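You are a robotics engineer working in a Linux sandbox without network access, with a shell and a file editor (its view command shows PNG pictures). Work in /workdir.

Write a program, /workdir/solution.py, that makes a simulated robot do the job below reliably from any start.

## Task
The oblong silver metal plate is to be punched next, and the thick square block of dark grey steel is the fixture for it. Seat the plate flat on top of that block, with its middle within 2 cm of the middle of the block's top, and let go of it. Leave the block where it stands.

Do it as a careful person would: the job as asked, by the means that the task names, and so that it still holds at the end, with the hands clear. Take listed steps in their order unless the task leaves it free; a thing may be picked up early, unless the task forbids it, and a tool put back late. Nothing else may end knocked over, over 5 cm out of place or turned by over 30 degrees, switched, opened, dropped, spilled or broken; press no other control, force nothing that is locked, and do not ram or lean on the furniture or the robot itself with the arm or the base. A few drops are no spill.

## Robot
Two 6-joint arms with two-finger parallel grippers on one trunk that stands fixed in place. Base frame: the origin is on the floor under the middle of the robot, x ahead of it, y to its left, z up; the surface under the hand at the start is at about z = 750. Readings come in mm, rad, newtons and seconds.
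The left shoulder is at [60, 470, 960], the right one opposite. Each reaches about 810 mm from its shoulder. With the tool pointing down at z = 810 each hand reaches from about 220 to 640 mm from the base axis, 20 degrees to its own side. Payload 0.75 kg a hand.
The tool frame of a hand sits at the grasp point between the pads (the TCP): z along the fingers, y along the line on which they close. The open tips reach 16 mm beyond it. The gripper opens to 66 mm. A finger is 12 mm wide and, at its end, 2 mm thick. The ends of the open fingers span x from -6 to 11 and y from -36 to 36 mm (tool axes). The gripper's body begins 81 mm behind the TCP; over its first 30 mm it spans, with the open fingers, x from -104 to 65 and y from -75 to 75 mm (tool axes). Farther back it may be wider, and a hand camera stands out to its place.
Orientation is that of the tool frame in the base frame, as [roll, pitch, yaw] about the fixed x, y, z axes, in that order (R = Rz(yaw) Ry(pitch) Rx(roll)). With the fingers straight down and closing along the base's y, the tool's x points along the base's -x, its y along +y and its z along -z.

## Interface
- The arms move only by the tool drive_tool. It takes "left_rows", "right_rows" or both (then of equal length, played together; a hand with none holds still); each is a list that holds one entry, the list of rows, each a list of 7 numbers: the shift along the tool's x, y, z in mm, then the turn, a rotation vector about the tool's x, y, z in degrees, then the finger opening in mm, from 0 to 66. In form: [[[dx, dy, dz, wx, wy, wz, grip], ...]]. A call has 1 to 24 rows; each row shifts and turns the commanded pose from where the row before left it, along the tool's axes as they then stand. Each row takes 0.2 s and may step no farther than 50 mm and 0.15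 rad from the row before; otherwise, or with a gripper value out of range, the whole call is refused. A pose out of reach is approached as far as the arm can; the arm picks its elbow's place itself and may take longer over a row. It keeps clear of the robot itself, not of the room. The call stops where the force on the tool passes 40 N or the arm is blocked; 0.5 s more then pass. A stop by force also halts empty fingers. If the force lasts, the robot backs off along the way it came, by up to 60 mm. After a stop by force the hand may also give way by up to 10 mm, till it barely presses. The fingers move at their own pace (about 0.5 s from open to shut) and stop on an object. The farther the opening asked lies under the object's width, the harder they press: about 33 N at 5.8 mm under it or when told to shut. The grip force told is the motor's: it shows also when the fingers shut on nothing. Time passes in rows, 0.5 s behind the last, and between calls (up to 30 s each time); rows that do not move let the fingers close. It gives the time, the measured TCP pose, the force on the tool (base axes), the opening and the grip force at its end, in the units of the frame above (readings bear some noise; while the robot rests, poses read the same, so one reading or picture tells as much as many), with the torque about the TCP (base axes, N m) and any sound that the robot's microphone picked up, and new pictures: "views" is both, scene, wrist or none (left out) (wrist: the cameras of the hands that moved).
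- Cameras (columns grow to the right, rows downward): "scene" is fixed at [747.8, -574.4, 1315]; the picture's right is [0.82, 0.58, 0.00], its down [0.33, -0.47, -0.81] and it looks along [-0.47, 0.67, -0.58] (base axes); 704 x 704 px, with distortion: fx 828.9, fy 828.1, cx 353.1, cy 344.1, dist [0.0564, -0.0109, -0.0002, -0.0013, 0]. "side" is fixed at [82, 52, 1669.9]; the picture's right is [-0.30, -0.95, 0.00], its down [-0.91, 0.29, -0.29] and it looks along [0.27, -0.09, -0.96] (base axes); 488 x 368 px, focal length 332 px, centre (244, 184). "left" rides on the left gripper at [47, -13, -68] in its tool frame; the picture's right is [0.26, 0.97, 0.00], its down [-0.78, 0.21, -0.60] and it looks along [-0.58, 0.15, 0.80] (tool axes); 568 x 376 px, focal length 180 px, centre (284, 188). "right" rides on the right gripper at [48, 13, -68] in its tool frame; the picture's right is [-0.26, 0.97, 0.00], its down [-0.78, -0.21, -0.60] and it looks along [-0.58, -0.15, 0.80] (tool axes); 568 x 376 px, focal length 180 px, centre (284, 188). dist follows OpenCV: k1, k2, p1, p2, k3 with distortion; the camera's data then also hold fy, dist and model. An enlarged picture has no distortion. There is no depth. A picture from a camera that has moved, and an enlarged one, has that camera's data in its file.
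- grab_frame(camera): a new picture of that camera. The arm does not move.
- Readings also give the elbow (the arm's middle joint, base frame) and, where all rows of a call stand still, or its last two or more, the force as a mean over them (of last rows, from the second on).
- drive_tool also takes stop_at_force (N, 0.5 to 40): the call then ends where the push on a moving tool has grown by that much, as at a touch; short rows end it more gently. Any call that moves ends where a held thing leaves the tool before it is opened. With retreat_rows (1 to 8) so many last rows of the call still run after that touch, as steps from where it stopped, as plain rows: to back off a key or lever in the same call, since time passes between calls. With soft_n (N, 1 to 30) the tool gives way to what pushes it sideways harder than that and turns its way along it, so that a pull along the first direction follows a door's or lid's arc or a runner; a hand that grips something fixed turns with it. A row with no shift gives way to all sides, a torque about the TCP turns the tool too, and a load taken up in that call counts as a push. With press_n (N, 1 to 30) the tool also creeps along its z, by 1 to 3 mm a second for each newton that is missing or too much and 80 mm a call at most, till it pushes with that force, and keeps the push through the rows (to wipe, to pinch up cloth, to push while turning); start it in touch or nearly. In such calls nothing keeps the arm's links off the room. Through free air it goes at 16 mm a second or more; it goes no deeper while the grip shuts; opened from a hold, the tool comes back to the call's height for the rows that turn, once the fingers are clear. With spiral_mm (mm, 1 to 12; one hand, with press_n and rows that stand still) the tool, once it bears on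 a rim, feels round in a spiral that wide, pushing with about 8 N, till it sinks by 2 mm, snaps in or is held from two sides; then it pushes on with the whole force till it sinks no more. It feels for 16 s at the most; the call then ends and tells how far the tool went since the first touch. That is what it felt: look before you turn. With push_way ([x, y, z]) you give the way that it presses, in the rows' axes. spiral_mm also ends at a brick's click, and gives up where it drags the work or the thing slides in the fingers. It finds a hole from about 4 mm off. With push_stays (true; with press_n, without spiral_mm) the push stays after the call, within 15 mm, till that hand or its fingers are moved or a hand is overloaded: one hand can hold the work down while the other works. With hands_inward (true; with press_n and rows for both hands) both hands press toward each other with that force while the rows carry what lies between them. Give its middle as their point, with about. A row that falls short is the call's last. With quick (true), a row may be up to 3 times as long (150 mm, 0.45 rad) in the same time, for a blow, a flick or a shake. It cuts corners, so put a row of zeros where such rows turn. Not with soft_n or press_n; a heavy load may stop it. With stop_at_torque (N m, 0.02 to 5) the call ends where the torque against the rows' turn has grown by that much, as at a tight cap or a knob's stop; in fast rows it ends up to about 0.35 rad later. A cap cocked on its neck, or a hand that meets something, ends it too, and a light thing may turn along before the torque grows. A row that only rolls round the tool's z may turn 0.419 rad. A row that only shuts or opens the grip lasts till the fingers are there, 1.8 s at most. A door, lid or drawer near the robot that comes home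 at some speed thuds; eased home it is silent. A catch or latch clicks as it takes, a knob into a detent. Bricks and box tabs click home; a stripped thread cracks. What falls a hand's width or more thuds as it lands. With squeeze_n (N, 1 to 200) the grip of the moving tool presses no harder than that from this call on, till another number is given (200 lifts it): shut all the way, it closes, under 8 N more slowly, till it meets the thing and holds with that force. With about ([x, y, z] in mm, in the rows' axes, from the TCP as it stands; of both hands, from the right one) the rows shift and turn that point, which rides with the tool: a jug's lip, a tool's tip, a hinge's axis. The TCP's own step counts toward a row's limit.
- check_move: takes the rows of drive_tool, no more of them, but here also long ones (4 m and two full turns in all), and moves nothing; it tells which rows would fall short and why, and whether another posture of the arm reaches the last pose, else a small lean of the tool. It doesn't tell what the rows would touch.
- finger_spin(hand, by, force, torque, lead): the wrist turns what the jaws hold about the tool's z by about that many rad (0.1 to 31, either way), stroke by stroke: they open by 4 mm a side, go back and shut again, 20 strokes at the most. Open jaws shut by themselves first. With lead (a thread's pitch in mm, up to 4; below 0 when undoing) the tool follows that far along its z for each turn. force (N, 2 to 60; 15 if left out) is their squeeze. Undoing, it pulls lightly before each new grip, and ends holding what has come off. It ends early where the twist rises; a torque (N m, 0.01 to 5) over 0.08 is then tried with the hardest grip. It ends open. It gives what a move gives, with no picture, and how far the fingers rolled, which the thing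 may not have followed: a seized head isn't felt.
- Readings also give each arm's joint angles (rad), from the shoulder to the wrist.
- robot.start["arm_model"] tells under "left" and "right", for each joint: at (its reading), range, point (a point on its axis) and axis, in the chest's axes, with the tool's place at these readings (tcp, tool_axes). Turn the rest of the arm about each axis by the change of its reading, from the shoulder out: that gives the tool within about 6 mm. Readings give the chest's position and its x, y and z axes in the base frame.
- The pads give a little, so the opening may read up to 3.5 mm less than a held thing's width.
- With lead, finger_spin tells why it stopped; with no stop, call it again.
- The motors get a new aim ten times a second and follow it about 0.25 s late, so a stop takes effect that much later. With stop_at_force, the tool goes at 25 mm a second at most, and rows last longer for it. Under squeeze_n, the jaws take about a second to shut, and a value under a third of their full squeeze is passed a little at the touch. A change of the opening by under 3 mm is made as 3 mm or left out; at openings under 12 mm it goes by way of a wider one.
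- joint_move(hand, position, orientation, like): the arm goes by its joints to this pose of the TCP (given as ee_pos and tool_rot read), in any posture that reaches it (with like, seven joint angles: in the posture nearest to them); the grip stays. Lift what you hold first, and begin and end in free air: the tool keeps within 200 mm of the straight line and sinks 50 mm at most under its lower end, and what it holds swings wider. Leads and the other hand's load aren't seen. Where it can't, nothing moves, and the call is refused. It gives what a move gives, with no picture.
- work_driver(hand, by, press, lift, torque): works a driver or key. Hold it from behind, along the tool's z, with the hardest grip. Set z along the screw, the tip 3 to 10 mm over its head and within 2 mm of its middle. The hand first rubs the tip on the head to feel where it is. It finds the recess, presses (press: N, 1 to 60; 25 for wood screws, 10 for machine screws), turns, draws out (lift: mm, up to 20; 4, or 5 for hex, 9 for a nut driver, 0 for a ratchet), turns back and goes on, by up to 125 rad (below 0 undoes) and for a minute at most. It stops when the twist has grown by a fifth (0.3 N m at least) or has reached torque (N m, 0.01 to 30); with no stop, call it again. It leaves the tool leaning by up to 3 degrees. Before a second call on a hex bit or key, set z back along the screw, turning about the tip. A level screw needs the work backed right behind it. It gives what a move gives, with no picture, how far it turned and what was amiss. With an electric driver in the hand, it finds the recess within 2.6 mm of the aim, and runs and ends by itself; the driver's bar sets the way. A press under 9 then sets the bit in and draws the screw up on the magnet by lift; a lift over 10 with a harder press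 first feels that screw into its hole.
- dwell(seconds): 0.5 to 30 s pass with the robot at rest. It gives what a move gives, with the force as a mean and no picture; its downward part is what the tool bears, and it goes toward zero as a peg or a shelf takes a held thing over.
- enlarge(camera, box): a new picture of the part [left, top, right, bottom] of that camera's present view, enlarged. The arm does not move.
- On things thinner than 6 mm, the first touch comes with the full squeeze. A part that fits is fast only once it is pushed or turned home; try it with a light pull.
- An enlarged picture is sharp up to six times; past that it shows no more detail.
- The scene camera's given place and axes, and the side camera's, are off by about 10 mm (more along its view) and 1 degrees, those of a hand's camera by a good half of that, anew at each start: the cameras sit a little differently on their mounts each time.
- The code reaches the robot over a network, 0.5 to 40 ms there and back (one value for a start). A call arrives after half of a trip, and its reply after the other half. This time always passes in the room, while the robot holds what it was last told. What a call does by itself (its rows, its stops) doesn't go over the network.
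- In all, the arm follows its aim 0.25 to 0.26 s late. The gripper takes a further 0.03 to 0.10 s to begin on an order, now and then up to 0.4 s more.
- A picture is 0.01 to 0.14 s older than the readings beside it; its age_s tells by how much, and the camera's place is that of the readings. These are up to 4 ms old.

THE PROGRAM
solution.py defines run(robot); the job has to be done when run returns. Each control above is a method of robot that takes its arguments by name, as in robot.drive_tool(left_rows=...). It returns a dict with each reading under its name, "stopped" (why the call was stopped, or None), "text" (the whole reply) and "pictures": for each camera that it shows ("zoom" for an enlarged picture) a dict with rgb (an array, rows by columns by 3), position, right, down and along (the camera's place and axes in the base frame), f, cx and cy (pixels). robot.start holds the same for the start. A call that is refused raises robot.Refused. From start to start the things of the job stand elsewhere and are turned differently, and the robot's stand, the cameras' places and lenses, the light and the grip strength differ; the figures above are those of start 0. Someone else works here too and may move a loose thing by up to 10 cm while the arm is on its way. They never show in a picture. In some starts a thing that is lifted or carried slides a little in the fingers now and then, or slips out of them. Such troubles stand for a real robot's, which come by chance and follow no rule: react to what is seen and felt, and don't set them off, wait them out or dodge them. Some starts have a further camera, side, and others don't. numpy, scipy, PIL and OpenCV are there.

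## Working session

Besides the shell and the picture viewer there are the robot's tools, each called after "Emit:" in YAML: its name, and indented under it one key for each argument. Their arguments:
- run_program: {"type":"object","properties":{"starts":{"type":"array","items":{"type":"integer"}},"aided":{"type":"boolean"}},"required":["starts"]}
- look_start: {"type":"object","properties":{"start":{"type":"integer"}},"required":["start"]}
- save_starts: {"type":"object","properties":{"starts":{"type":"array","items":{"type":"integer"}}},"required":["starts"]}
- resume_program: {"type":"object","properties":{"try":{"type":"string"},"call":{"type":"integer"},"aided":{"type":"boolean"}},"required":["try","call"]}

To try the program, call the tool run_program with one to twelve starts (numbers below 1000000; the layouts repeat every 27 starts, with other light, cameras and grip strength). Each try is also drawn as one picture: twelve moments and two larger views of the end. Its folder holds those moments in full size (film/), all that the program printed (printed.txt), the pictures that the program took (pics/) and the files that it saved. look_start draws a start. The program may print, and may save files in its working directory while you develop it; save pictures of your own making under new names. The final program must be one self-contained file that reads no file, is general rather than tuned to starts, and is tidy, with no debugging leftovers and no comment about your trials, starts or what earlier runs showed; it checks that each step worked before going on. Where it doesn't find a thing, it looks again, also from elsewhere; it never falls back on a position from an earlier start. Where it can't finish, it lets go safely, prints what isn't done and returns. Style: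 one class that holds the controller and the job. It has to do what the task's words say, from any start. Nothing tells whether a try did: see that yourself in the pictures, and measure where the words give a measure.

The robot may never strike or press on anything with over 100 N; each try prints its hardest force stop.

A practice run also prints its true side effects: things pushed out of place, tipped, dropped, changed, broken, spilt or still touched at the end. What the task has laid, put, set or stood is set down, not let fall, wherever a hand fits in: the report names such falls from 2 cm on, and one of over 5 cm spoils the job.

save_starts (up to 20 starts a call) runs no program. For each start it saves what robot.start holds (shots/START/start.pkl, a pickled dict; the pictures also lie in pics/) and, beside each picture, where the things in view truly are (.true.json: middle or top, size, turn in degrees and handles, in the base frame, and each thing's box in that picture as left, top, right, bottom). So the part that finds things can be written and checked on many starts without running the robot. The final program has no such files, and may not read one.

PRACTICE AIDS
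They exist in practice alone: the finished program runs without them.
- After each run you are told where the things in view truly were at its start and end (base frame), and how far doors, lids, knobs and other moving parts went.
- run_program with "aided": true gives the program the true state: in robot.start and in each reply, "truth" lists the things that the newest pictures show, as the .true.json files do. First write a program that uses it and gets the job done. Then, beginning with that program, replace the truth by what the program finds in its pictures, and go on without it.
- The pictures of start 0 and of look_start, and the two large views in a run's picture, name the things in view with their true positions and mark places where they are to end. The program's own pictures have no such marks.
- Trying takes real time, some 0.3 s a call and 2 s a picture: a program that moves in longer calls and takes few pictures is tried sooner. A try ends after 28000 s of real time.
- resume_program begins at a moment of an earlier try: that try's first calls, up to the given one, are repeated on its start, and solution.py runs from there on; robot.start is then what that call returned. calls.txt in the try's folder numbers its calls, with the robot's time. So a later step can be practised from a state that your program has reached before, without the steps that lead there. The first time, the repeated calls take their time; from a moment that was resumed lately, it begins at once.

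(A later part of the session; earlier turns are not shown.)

Emit:
run_program:
  starts: [104,120,101,103,105,111,113,125]
  aided: true

```text
start 104: the program ran to its end; ended at 189 s after 185 calls; force stops 0; side effects: none; picture: runs/056_start104/film.png
truly, at the start (base frame, mm): oblong blank backup plate middle [633.0, -148.0, 753.0], turned 143.0 degrees; punching block seat top [316.0, -6.0, 767.0], turned 84.0 degrees; steel punching block middle [316.0, -6.0, 760.0], turned -6.0 degrees; round power plug middle [559.0, -335.0, 755.0], turned 90.0 degrees; black touchscreen wallet middle [566.0, -237.0, 756.0], turned -169.0 degrees; laminated guide board middle [557.0, 230.0, 752.0], turned 180.0 degrees; orange opening pick middle [577.0, -204.0, 751.0], turned 176.0 degrees; clear usb dongle middle [608.0, -177.0, 755.0], turned 68.0 degrees; red display wedge middle [494.0, -85.0, 759.0], turned 180.0 degrees; handwritten note card middle [645.0, -229.0, 751.0], turned -176.0 degrees; round power lead middle [672.0, -381.0, 753.0]; grey node computer middle [687.0, 242.0, 772.0], turned 178.0 degrees; clear keypad wallet middle [734.0, -258.0, 759.0], turned -178.0 degrees; signer select button middle [709.0, -139.0, 769.0], slid to -0.0 (shut 0.0, open 0.0); white charging lead middle [672.0, -490.0, 753.0]; cased miner middle [690.0, -12.0, 772.0], turned -165.0 degrees
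truly, at the end (base frame, mm): oblong blank backup plate middle [316.0, -5.0, 770.0], turned 174.0 degrees; punching block seat top [316.0, -5.0, 767.0], turned 84.0 degrees; white charging plug middle [561.0, -535.0, 754.0], turned 90.0 degrees; automatic centre punch middle [583.0, 495.0, 758.0], turned 180.0 degrees; chip card reader middle [550.0, -616.0, 771.0], turned 180.0 degrees; round power plug middle [559.0, -335.0, 755.0], turned 90.0 degrees; microfibre cloth middle [366.0, 669.0, 753.0], its own corners [[195.0, 833.0, 753.0], [204.0, 509.0, 754.0], [527.0, 512.0, 754.0], [518.0, 835.0, 755.0]], 100% lying open; rubber stamp middle [510.0, -730.0, 790.0], turned -90.0 degrees; white charging lead middle [672.0, -490.0, 753.0]; spare washer middle [659.0, 534.0, 754.0], turned -95.0 degrees; black touchscreen wallet middle [566.0, -237.0, 756.0], turned -169.0 degrees; round power lead middle [672.0, -381.0, 753.0]; spare washer middle [659.0, 566.0, 754.0], turned -146.0 degrees; laminated guide board middle [557.0, 230.0, 752.0], turned 180.0 degrees; grey plate tray middle [690.0, 435.0, 757.0], turned 180.0 degrees; spare washer middle [690.0, 534.0, 754.0], turned -112.0 degrees
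truly, parts that move: signer select button slides from 0 (shut) to 0 (open) mm: -0 at the start, -0 to -0 on the way, -0 at the end; cased miner fan turns from 0 (shut) to 360 (open) degrees: 0 at the start, 0 to 0 on the way, 0 at the end; wallet on key slides from 0 (shut) to 1 (open) mm: -0 at the start, -0 to -0 on the way, -0 at the end; wallet ok key slides from 0 (shut) to 1 (open) mm: -0 at the start, -0 to -0 on the way, -0 at the end; wallet down key slides from 0 (shut) to 1 (open) mm: -0 at the start, -0 to -0 on the way, -0 at the end; wallet f key slides from 0 (shut) to 1 (open) mm: -0 at the start, -0 to -0 on the way, -0 at the end; wallet delete key slides from 0 (shut) to 1 (open) mm: -0 at the start, -0 to -0 on the way, -0 at the end; wallet up key slides from 0 (shut) to 1 (open) mm: -0 at the start, -0 to -0 on the way, -0 at the end
Setback: the arm was stopped: stopped in row 1 (right hand): the held thing left the tool; the commanded pose is now the measured one.
Setback: the arm was stopped: stopped in row 24 (right hand): the held thing left the tool; the commanded pose is now the measured one.
Setback: the plate is not seen where it was.
The plate is seated in the block.
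calls 185 time 189.1

start 120: the program ran to its end; ended at 160 s after 168 calls; force stops 0; side effects: none; picture: runs/056_start120/film.png
truly, at the start (base frame, mm): oblong blank backup plate middle [583.0, -198.0, 753.0], turned 143.0 degrees; punching block seat top [294.0, 79.0, 767.0], turned 60.0 degrees; red display wedge middle [444.0, -135.0, 759.0], turned 180.0 degrees; steel punching block middle [294.0, 79.0, 760.0], turned -30.0 degrees; black touchscreen wallet middle [516.0, -287.0, 756.0], turned -169.0 degrees; orange opening pick middle [527.0, -254.0, 751.0], turned 176.0 degrees; clear usb dongle middle [558.0, -227.0, 755.0], turned 68.0 degrees; round power plug middle [509.0, -385.0, 755.0], turned 90.0 degrees; laminated guide board middle [507.0, 180.0, 752.0], turned 180.0 degrees; handwritten note card middle [595.0, -279.0, 751.0], turned -176.0 degrees; signer select button middle [659.0, -189.0, 769.0], slid to -0.0 (shut 0.0, open 0.0); cased miner middle [640.0, -62.0, 772.0], turned -165.0 degrees; blue signer board middle [682.0, -189.0, 759.0], turned 179.0 degrees; plain washer middle [678.0, -238.0, 752.0], turned 180.0 degrees; cased miner fan middle [661.0, -56.0, 784.0], turned to 0.0 degrees (shut 0.0, open 360.0); grey node computer middle [637.0, 192.0, 772.0], turned 178.0 degrees
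truly, at the end (base frame, mm): oblong blank backup plate middle [295.0, 77.0, 770.0], turned 149.0 degrees; punching block seat top [294.0, 78.0, 767.0], turned 59.0 degrees; automatic centre punch middle [533.0, 445.0, 758.0], turned 180.0 degrees; microfibre cloth middle [316.0, 619.0, 753.0], its own corners [[145.0, 783.0, 753.0], [154.0, 459.0, 754.0], [477.0, 462.0, 754.0], [468.0, 785.0, 755.0]], 100% lying open; round power plug middle [509.0, -385.0, 755.0], turned 90.0 degrees; white charging plug middle [511.0, -585.0, 754.0], turned 90.0 degrees; spare washer middle [609.0, 484.0, 754.0], turned -95.0 degrees; spare washer middle [609.0, 516.0, 754.0], turned -146.0 degrees; chip card reader middle [500.0, -666.0, 771.0], turned 180.0 degrees; spare washer middle [640.0, 484.0, 754.0], turned -112.0 degrees; black touchscreen wallet middle [516.0, -287.0, 756.0], turned -169.0 degrees; yellow washer tray middle [640.0, 500.0, 757.0], turned 180.0 degrees; spare washer middle [640.0, 516.0, 754.0], turned -163.0 degrees; round power lead middle [622.0, -431.0, 753.0]; grey plate tray middle [640.0, 385.0, 757.0], turned 180.0 degrees; white charging lead middle [622.0, -540.0, 753.0]
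truly, parts that move: signer select button slides from 0 (shut) to 0 (open) mm: -0 at the start, -0 to -0 on the way, -0 at the end; cased miner fan turns from 0 (shut) to 360 (open) degrees: 0 at the start, 0 to 0 on the way, 0 at the end; wallet on key slides from 0 (shut) to 1 (open) mm: -0 at the start, -0 to -0 on the way, -0 at the end; wallet ok key slides from 0 (shut) to 1 (open) mm: -0 at the start, -0 to -0 on the way, -0 at the end; wallet f key slides from 0 (shut) to 1 (open) mm: -0 at the start, -0 to -0 on the way, -0 at the end; wallet down key slides from 0 (shut) to 1 (open) mm: -0 at the start, -0 to -0 on the way, -0 at the end; wallet delete key slides from 0 (shut) to 1 (open) mm: -0 at the start, -0 to -0 on the way, -0 at the end; wallet e key slides from 0 (shut) to 1 (open) mm: -0 at the start, -0 to -0 on the way, -0 at the end
DROP r 55 lands [ 56.3 -35.6  -8. ] tilt 0
Setback: dropped.
The plate is seated in the block.
calls 168 time 160.4

start 101: the program ran to its end; ended at 562 s after 623 calls; force stops 0; side effects: none; picture: runs/056_start101/film.png
truly, at the start (base frame, mm): oblong blank backup plate middle [583.0, -98.0, 753.0], turned 143.0 degrees; punching block seat top [367.0, 87.0, 767.0], turned 127.0 degrees; steel punching block middle [367.0, 87.0, 760.0], turned 37.0 degrees; red display wedge middle [444.0, -35.0, 759.0], turned 180.0 degrees; touchscreen wallet side button middle [481.0, -157.0, 757.0], slid to -0.0 (shut 0.0, open 0.0); laminated guide board middle [507.0, 280.0, 752.0], turned 180.0 degrees; black touchscreen wallet middle [516.0, -187.0, 756.0], turned -169.0 degrees; orange opening pick middle [527.0, -154.0, 751.0], turned 176.0 degrees; clear usb dongle middle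 [558.0, -127.0, 755.0], turned 68.0 degrees; round power plug middle [509.0, -285.0, 755.0], turned 90.0 degrees; grey node computer middle [637.0, 292.0, 772.0], turned 178.0 degrees; handwritten note card middle [595.0, -179.0, 751.0], turned -176.0 degrees; cased miner fan middle [661.0, 44.0, 784.0], turned to 0.0 degrees (shut 0.0, open 360.0); cased miner middle [640.0, 38.0, 772.0], turned -165.0 degrees; black computer lid middle [718.0, 180.0, 774.0], turned -180.0 degrees; black mini computer middle [718.0, 180.0, 762.0], turned -180.0 degrees
truly, at the end (base frame, mm): oblong blank backup plate middle [355.0, 89.0, 770.0], turned 35.0 degrees; punching block seat top [355.0, 89.0, 767.0], turned 125.0 degrees; white charging plug middle [511.0, -485.0, 754.0], turned 90.0 degrees; chip card reader middle [500.0, -566.0, 771.0], turned 180.0 degrees; automatic centre punch middle [533.0, 545.0, 758.0], turned 180.0 degrees; rubber stamp middle [460.0, -680.0, 790.0], turned -90.0 degrees; round power plug middle [509.0, -285.0, 755.0], turned 90.0 degrees; white charging lead middle [622.0, -440.0, 753.0]; laminated guide board middle [507.0, 280.0, 752.0], turned 180.0 degrees; teal chip card middle [620.0, -580.0, 753.0], turned 180.0 degrees; blue card tray middle [620.0, -580.0, 756.0], turned 180.0 degrees; grey plate tray middle [640.0, 485.0, 757.0], turned 180.0 degrees; round power lead middle [622.0, -331.0, 753.0]; microfibre cloth middle [316.0, 719.0, 753.0], its own corners [[145.0, 883.0, 753.0], [154.0, 559.0, 754.0], [477.0, 562.0, 754.0], [468.0, 885.0, 755.0]], 100% lying open; yellow washer tray middle [640.0, 600.0, 757.0], turned 180.0 degrees; grey node computer middle [637.0, 292.0, 772.0], turned 178.0 degrees
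truly, parts that move: touchscreen wallet side button slides from 0 (shut) to 0 (open) mm: -0 at the start, -0 to -0 on the way, -0 at the end; cased miner fan turns from 0 (shut) to 360 (open) degrees: 0 at the start, 0 to 0 on the way, 0 at the end; wallet on key slides from 0 (shut) to 1 (open) mm: -0 at the start, -0 to -0 on the way, -0 at the end; wallet ok key slides from 0 (shut) to 1 (open) mm: -0 at the start, -0 to -0 on the way, -0 at the end; wallet down key slides from 0 (shut) to 1 (open) mm: -0 at the start, -0 to -0 on the way, -0 at the end; wallet f key slides from 0 (shut) to 1 (open) mm: -0 at the start, -0 to -0 on the way, -0 at the end; wallet delete key slides from 0 (shut) to 1 (open) mm: -0 at the start, -0 to -0 on the way, -0 at the end; wallet up key slides from 0 (shut) to 1 (open) mm: -0 at the start, -0 to -0 on the way, -0 at the end
DROP r 57 lands [ 31.3 -49.9   4. ] tilt 36
Setback: dropped.
Setback: the plate is not seen where it was.
Setback: the plate is not seen where it was.
Setback: the plate is not seen where it was.
Setback: the plate is not seen where it was.
Setback: the plate is not seen where it was.
Setback: the plate is not seen where it was.
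Setback: the plate is not seen where it was.
The plate is seated in the block.
calls 623 time 561.6

start 103: the program ran to its end; ended at 121 s after 133 calls; force stops 0; side effects: none; picture: runs/056_start103/film.png
truly, at the start (base frame, mm): oblong blank backup plate middle [633.0, -148.0, 753.0], turned 143.0 degrees; punching block seat top [359.0, -27.0, 767.0], turned -4.0 degrees; round power plug middle [559.0, -335.0, 755.0], turned 90.0 degrees; black touchscreen wallet middle [566.0, -237.0, 756.0], turned -169.0 degrees; steel punching block middle [359.0, -27.0, 760.0], turned -94.0 degrees; orange opening pick middle [577.0, -204.0, 751.0], turned 176.0 degrees; red display wedge middle [494.0, -85.0, 759.0], turned 180.0 degrees; clear usb dongle middle [608.0, -177.0, 755.0], turned 68.0 degrees; handwritten note card middle [645.0, -229.0, 751.0], turned -176.0 degrees; white charging plug middle [561.0, -535.0, 754.0], turned 90.0 degrees; round power lead middle [672.0, -381.0, 753.0]; white charging lead middle [672.0, -490.0, 753.0]; clear keypad wallet middle [734.0, -258.0, 759.0], turned -178.0 degrees; signer select button middle [709.0, -139.0, 769.0], slid to -0.0 (shut 0.0, open 0.0); chip card reader middle [550.0, -616.0, 771.0], turned 180.0 degrees; plain washer middle [728.0, -188.0, 752.0], turned 180.0 degrees
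truly, at the end (base frame, mm): oblong blank backup plate middle [360.0, -26.0, 770.0], turned 86.0 degrees; punching block seat top [360.0, -26.0, 767.0], turned -4.0 degrees; centre punch tip middle [523.0, 495.0, 758.0], slid to -0.0 (shut 0.0, open 12.0); white charging plug middle [561.0, -535.0, 754.0], turned 90.0 degrees; automatic centre punch middle [583.0, 495.0, 758.0], turned 180.0 degrees; chip card reader middle [550.0, -616.0, 771.0], turned 180.0 degrees; round power plug middle [559.0, -335.0, 755.0], turned 90.0 degrees; microfibre cloth middle [366.0, 669.0, 753.0], its own corners [[195.0, 833.0, 753.0], [204.0, 509.0, 754.0], [527.0, 512.0, 754.0], [518.0, 835.0, 755.0]], 100% lying open; rubber stamp middle [510.0, -730.0, 790.0], turned -90.0 degrees; white charging lead middle [672.0, -490.0, 753.0]; black touchscreen wallet middle [566.0, -237.0, 756.0], turned -169.0 degrees; round power lead middle [672.0, -381.0, 753.0]; laminated guide board middle [557.0, 230.0, 752.0], turned 180.0 degrees; grey plate tray middle [690.0, 435.0, 757.0], turned 180.0 degrees; teal chip card middle [670.0, -630.0, 753.0], turned 180.0 degrees; blue card tray middle [670.0, -630.0, 756.0], turned 180.0 degrees
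truly, parts that move: signer select button slides from 0 (shut) to 0 (open) mm: -0 at the start, -0 to -0 on the way, -0 at the end; centre punch tip slides from 0 (shut) to 12 (open) mm: -0 at the start, -0 to -0 on the way, -0 at the end; cased miner fan turns from 0 (shut) to 360 (open) degrees: 0 at the start, 0 to 0 on the way, 0 at the end; wallet on key slides from 0 (shut) to 1 (open) mm: -0 at the start, -0 to -0 on the way, -0 at the end; wallet ok key slides from 0 (shut) to 1 (open) mm: -0 at the start, -0 to -0 on the way, -0 at the end; wallet down key slides from 0 (shut) to 1 (open) mm: -0 at the start, -0 to -0 on the way, -0 at the end; wallet f key slides from 0 (shut) to 1 (open) mm: -0 at the start, -0 to -0 on the way, -0 at the end; wallet delete key slides from 0 (shut) to 1 (open) mm: -0 at the start, -0 to -0 on the way, -0 at the end
DROP r 23 lands [19.2 26.4 12. ] tilt 0
Setback: dropped.
The plate is seated in the block.
calls 133 time 120.6

start 105: the program ran to its end; ended at 109 s after 125 calls; force stops 0; side effects: none; picture: runs/056_start105/film.png
truly, at the start (base frame, mm): oblong blank backup plate middle [583.0, -148.0, 753.0], turned 143.0 degrees; punching block seat top [356.0, -33.0, 767.0], turned 41.0 degrees; black touchscreen wallet middle [516.0, -237.0, 756.0], turned -169.0 degrees; red display wedge middle [444.0, -85.0, 759.0], turned 180.0 degrees; orange opening pick middle [527.0, -204.0, 751.0], turned 176.0 degrees; steel punching block middle [356.0, -33.0, 760.0], turned -49.0 degrees; round power plug middle [509.0, -335.0, 755.0], turned 90.0 degrees; clear usb dongle middle [558.0, -177.0, 755.0], turned 68.0 degrees; handwritten note card middle [595.0, -229.0, 751.0],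 turned -176.0 degrees; laminated guide board middle [507.0, 230.0, 752.0], turned 180.0 degrees; wallet on key middle [669.0, -229.0, 766.0], slid to -0.0 (shut 0.0, open 1.0); wallet ok key middle [670.0, -239.0, 766.0], slid to -0.0 (shut 0.0, open 1.0); wallet down key middle [670.0, -250.0, 766.0], slid to -0.0 (shut 0.0, open 1.0); round power lead middle [622.0, -381.0, 753.0]; wallet f key middle [680.0, -228.0, 766.0], slid to -0.0 (shut 0.0, open 1.0); wallet delete key middle [680.0, -239.0, 766.0], slid to -0.0 (shut 0.0, open 1.0)
truly, at the end (base frame, mm): oblong blank backup plate middle [357.0, -32.0, 770.0], turned 131.0 degrees; punching block seat top [357.0, -32.0, 767.0], turned 41.0 degrees; automatic centre punch middle [533.0, 495.0, 758.0], turned 180.0 degrees; white charging plug middle [511.0, -535.0, 754.0], turned 90.0 degrees; chip card reader middle [500.0, -616.0, 771.0], turned 180.0 degrees; round power plug middle [509.0, -335.0, 755.0], turned 90.0 degrees; microfibre cloth middle [316.0, 669.0, 753.0], its own corners [[145.0, 833.0, 753.0], [154.0, 509.0, 754.0], [477.0, 512.0, 754.0], [468.0, 835.0, 755.0]], 100% lying open; white charging lead middle [622.0, -490.0, 753.0]; round power lead middle [622.0, -381.0, 753.0]; grey plate tray middle [640.0, 435.0, 757.0], turned 180.0 degrees; rubber stamp middle [460.0, -730.0, 790.0], turned -90.0 degrees; black touchscreen wallet middle [516.0, -237.0, 756.0], turned -169.0 degrees; laminated guide board middle [507.0, 230.0, 752.0], turned 180.0 degrees; teal chip card middle [620.0, -630.0, 753.0], turned 180.0 degrees; blue card tray middle [620.0, -630.0, 756.0], turned 180.0 degrees; orange opening pick middle [527.0, -204.0, 751.0], turned 176.0 degrees
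truly, parts that move: wallet on key slides from 0 (shut) to 1 (open) mm: -0 at the start, -0 to -0 on the way, -0 at the end; wallet ok key slides from 0 (shut) to 1 (open) mm: -0 at the start, -0 to -0 on the way, -0 at the end; wallet down key slides from 0 (shut) to 1 (open) mm: -0 at the start, -0 to -0 on the way, -0 at the end; wallet f key slides from 0 (shut) to 1 (open) mm: -0 at the start, -0 to -0 on the way, -0 at the end; wallet delete key slides from 0 (shut) to 1 (open) mm: -0 at the start, -0 to -0 on the way, -0 at the end; signer select button slides from 0 (shut) to 0 (open) mm: -0 at the start, -0 to -0 on the way, -0 at the end; cased miner fan turns from 0 (shut) to 360 (open) degrees: 0 at the start, 0 to 0 on the way, 0 at the end; touchscreen wallet side button slides from 0 (shut) to 0 (open) mm: -0 at the start, -0 to -0 on the way, -0 at the end
DROP r 29 lands [15.5 20.9 12. ] tilt 0
Setback: dropped.
The plate is seated in the block.
calls 125 time 109.0

start 111: the program ran to its end; ended at 163 s after 167 calls; force stops 0; side effects: none; picture: runs/056_start111/film.png
truly, at the start (base frame, mm): oblong blank backup plate middle [583.0, -98.0, 753.0], turned 143.0 degrees; punching block seat top [314.0, 145.0, 767.0], turned 110.0 degrees; steel punching block middle [314.0, 145.0, 760.0], turned 20.0 degrees; laminated guide board middle [507.0, 280.0, 752.0], turned 180.0 degrees; red display wedge middle [444.0, -35.0, 759.0], turned 180.0 degrees; touchscreen wallet side button middle [481.0, -157.0, 757.0], slid to -0.0 (shut 0.0, open 0.0); black touchscreen wallet middle [516.0, -187.0, 756.0], turned -169.0 degrees; orange opening pick middle [527.0, -154.0, 751.0], turned 176.0 degrees; clear usb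 dongle middle [558.0, -127.0, 755.0], turned 68.0 degrees; cased miner middle [640.0, 38.0, 772.0], turned -165.0 degrees; grey node computer middle [637.0, 292.0, 772.0], turned 178.0 degrees; cased miner fan middle [661.0, 44.0, 784.0], turned to 0.0 degrees (shut 0.0, open 360.0); round power plug middle [509.0, -285.0, 755.0], turned 90.0 degrees; handwritten note card middle [595.0, -179.0, 751.0], turned -176.0 degrees; black computer lid middle [718.0, 180.0, 774.0], turned -180.0 degrees; black mini computer middle [718.0, 180.0, 762.0], turned -180.0 degrees
truly, at the end (base frame, mm): oblong blank backup plate middle [316.0, 142.0, 770.0], turned 20.0 degrees; punching block seat top [315.0, 142.0, 767.0], turned 110.0 degrees; centre punch tip middle [473.0, 545.0, 758.0], slid to -0.0 (shut 0.0, open 12.0); white charging plug middle [511.0, -485.0, 754.0], turned 90.0 degrees; chip card reader middle [500.0, -566.0, 771.0], turned 180.0 degrees; automatic centre punch middle [533.0, 545.0, 758.0], turned 180.0 degrees; rubber stamp middle [460.0, -680.0, 790.0], turned -90.0 degrees; laminated guide board middle [507.0, 280.0, 752.0], turned 180.0 degrees; round power plug middle [509.0, -285.0, 755.0], turned 90.0 degrees; white charging lead middle [622.0, -440.0, 753.0]; spare washer middle [609.0, 584.0, 754.0], turned -95.0 degrees; teal chip card middle [620.0, -580.0, 753.0], turned 180.0 degrees; blue card tray middle [620.0, -580.0, 756.0], turned 180.0 degrees; grey plate tray middle [640.0, 485.0, 757.0], turned 180.0 degrees; microfibre cloth middle [316.0, 719.0, 753.0], its own corners [[145.0, 883.0, 753.0], [154.0, 559.0, 754.0], [477.0, 562.0, 754.0], [468.0, 885.0, 755.0]], 100% lying open; round power lead middle [622.0, -331.0, 753.0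]
truly, parts that move: touchscreen wallet side button slides from 0 (shut) to 0 (open) mm: -0 at the start, -0 to -0 on the way, -0 at the end; cased miner fan turns from 0 (shut) to 360 (open) degrees: 0 at the start, 0 to 0 on the way, 0 at the end; centre punch tip slides from 0 (shut) to 12 (open) mm: -0 at the start, -0 to -0 on the way, -0 at the end; wallet on key slides from 0 (shut) to 1 (open) mm: -0 at the start, -0 to -0 on the way, -0 at the end; wallet ok key slides from 0 (shut) to 1 (open) mm: -0 at the start, -0 to -0 on the way, -0 at the end; wallet down key slides from 0 (shut) to 1 (open) mm: -0 at the start, -0 to -0 on the way, -0 at the end; wallet f key slides from 0 (shut) to 1 (open) mm: -0 at the start, -0 to -0 on the way, -0 at the end; wallet delete key slides from 0 (shut) to 1 (open) mm: -0 at the start, -0 to -0 on the way, -0 at the end
DROP r 64 lands [ 34.8 -56.3  -8. ] tilt 0
Setback: dropped.
The plate is seated in the block.
calls 167 time 162.9

start 113: the program ran to its end; ended at 139 s after 137 calls; force stops 0; side effects: none; picture: runs/056_start113/film.png
truly, at the start (base frame, mm): oblong blank backup plate middle [633.0, -148.0, 753.0], turned 143.0 degrees; punching block seat top [309.0, 83.0, 767.0], turned 70.0 degrees; steel punching block middle [309.0, 83.0, 760.0], turned -20.0 degrees; red display wedge middle [494.0, -85.0, 759.0], turned 180.0 degrees; touchscreen wallet side button middle [531.0, -207.0, 757.0], slid to -0.0 (shut 0.0, open 0.0); laminated guide board middle [557.0, 230.0, 752.0], turned 180.0 degrees; black touchscreen wallet middle [566.0, -237.0, 756.0], turned -169.0 degrees; orange opening pick middle [577.0, -204.0, 751.0], turned 176.0 degrees; clear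 usb dongle middle [608.0, -177.0, 755.0], turned 68.0 degrees; round power plug middle [559.0, -335.0, 755.0], turned 90.0 degrees; handwritten note card middle [645.0, -229.0, 751.0], turned -176.0 degrees; grey node computer middle [687.0, 242.0, 772.0], turned 178.0 degrees; cased miner middle [690.0, -12.0, 772.0], turned -165.0 degrees; wallet on key middle [719.0, -229.0, 766.0], slid to -0.0 (shut 0.0, open 1.0); wallet ok key middle [720.0, -239.0, 766.0], slid to -0.0 (shut 0.0, open 1.0); cased miner fan middle [711.0, -6.0, 784.0], turned to 0.0 degrees (shut 0.0, open 360.0)
truly, at the end (base frame, mm): oblong blank backup plate middle [313.0, 79.0, 770.0], turned -110.0 degrees; punching block seat top [313.0, 79.0, 767.0], turned 70.0 degrees; white charging plug middle [561.0, -535.0, 754.0], turned 90.0 degrees; chip card reader middle [550.0, -616.0, 771.0], turned 180.0 degrees; automatic centre punch middle [583.0, 495.0, 758.0], turned 180.0 degrees; round power plug middle [559.0, -335.0, 755.0], turned 90.0 degrees; microfibre cloth middle [366.0, 669.0, 753.0], its own corners [[195.0, 833.0, 753.0], [204.0, 509.0, 754.0], [527.0, 512.0, 754.0], [518.0, 835.0, 755.0]], 100% lying open; rubber stamp middle [510.0, -730.0, 790.0], turned -90.0 degrees; white charging lead middle [672.0, -490.0, 753.0]; black touchscreen wallet middle [566.0, -237.0, 756.0], turned -169.0 degrees; round power lead middle [672.0, -381.0, 753.0]; laminated guide board middle [557.0, 230.0, 752.0], turned 180.0 degrees; touchscreen wallet side button middle [531.0, -207.0, 757.0], slid to -0.0 (shut 0.0, open 0.0); grey plate tray middle [690.0, 435.0, 757.0], turned 180.0 degrees; spare washer middle [690.0, 534.0, 754.0], turned -112.0 degrees; yellow washer tray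 middle [690.0, 550.0, 757.0], turned 180.0 degrees
truly, parts that move: touchscreen wallet side button slides from 0 (shut) to 0 (open) mm: -0 at the start, -0 to -0 on the way, -0 at the end; wallet on key slides from 0 (shut) to 1 (open) mm: -0 at the start, -0 to -0 on the way, -0 at the end; wallet ok key slides from 0 (shut) to 1 (open) mm: -0 at the start, -0 to -0 on the way, -0 at the end; cased miner fan turns from 0 (shut) to 360 (open) degrees: 0 at the start, 0 to 0 on the way, 0 at the end; signer select button slides from 0 (shut) to 0 (open) mm: -0 at the start, -0 to -0 on the way, -0 at the end; wallet down key slides from 0 (shut) to 1 (open) mm: -0 at the start, -0 to -0 on the way, -0 at the end; wallet f key slides from 0 (shut) to 1 (open) mm: -0 at the start, -0 to -0 on the way, -0 at the end; wallet delete key slides from 0 (shut) to 1 (open) mm: -0 at the start, -0 to -0 on the way, -0 at the end
DROP r 25 lands [27. -4. 12.] tilt 0
Setback: dropped.
The plate is seated in the block.
calls 137 time 138.9

start 125: the program ran to its end; ended at 247 s after 241 calls; force stops 0; side effects: none; picture: runs/056_start125/film.png
truly, at the start (base frame, mm): oblong blank backup plate middle [482.0, 343.0, 753.0], turned -172.0 degrees; punching block seat top [252.0, 151.0, 767.0], turned 34.0 degrees; steel punching block middle [252.0, 151.0, 760.0], turned -56.0 degrees; cased miner fan middle [436.0, 499.0, 784.0], turned to 0.0 degrees (shut 0.0, open 360.0); cased miner middle [426.0, 479.0, 772.0], turned -120.0 degrees; laminated guide board middle [161.0, 557.0, 752.0], turned -135.0 degrees; red display wedge middle [338.0, 289.0, 759.0], turned -135.0 degrees; black computer lid middle [380.0, 635.0, 774.0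], turned -135.0 degrees; grey node computer middle [244.0, 657.0, 772.0], turned -137.0 degrees; black mini computer middle [380.0, 635.0, 762.0], turned -135.0 degrees; bare miner board fan middle [473.0, 597.0, 779.0], turned to 0.0 degrees (shut 0.0, open 360.0); bare miner board middle [459.0, 582.0, 769.0], turned -122.0 degrees; black server memory card middle [410.0, 665.0, 755.0], turned 135.0 degrees; clear usb dongle middle [484.0, 305.0, 755.0], turned 114.0 degrees; blue signer board middle [545.0, 420.0, 759.0], turned -136.0 degrees; white chip card middle [540.0, 538.0, 751.0], turned -126.0 degrees
truly, at the end (base frame, mm): oblong blank backup plate middle [253.0, 150.0, 770.0], turned -56.0 degrees; punching block seat top [252.0, 151.0, 767.0], turned 34.0 degrees; cased miner fan middle [436.0, 499.0, 784.0], turned to 0.0 degrees (shut 0.0, open 360.0); cased miner middle [426.0, 479.0, 772.0], turned -120.0 degrees; bare miner board fan middle [473.0, 597.0, 779.0], turned to 0.0 degrees (shut 0.0, open 360.0); bare miner board middle [459.0, 582.0, 769.0], turned -122.0 degrees; black computer lid middle [380.0, 635.0, 774.0], turned -135.0 degrees; blue signer board middle [545.0, 420.0, 759.0], turned -136.0 degrees; white chip card middle [540.0, 538.0, 751.0], turned -126.0 degrees; water can cap middle [656.0, 584.0, 926.0], turned -114.0 degrees; grey signer memory card middle [566.0, 439.0, 755.0], turned 134.0 degrees; black mini computer middle [380.0, 635.0, 762.0], turned -135.0 degrees; stamped washer middle [580.0, 472.0, 752.0], turned -115.0 degrees; clear usb dongle middle [484.0, 305.0, 755.0], turned 114.0 degrees; blued backup plate middle [510.0, 630.0, 753.0], turned -127.0 degrees; plain washer middle [577.0, 382.0,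 752.0], turned -135.0 degrees
truly, parts that move: cased miner fan turns from 0 (shut) to 360 (open) degrees: 0 at the start, 0 to 0 on the way, 0 at the end; bare miner board fan turns from 0 (shut) to 360 (open) degrees: 0 at the start, 0 to 0 on the way, 0 at the end; signer select button slides from 0 (shut) to 0 (open) mm: -0 at the start, -0 to -0 on the way, -0 at the end; wallet on key slides from 0 (shut) to 1 (open) mm: -0 at the start, -0 to -0 on the way, -0 at the end; wallet ok key slides from 0 (shut) to 1 (open) mm: -0 at the start, -0 to -0 on the way, -0 at the end; wallet down key slides from 0 (shut) to 1 (open) mm: -0 at the start, -0 to -0 on the way, -0 at the end; spray bottle trigger turns from 0 (shut) to 20 (open) degrees: -0 at the start, -0 to -0 on the way, -0 at the end; touchscreen wallet side button slides from 0 (shut) to 0 (open) mm: -0 at the start, -0 to -0 on the way, -0 at the end
DROP r 50 lands [-29.1  49.8   3. ] tilt 34
Setback: dropped.
Setback: the plate did not come down over the pocket.
Setback: the plate is not seen where it was.
Setback: the arm was stopped: stopped in row 5 (left hand): the held thing left the tool; the commanded pose is now the measured one.
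The plate is seated in the block.
calls 241 time 246.6
```

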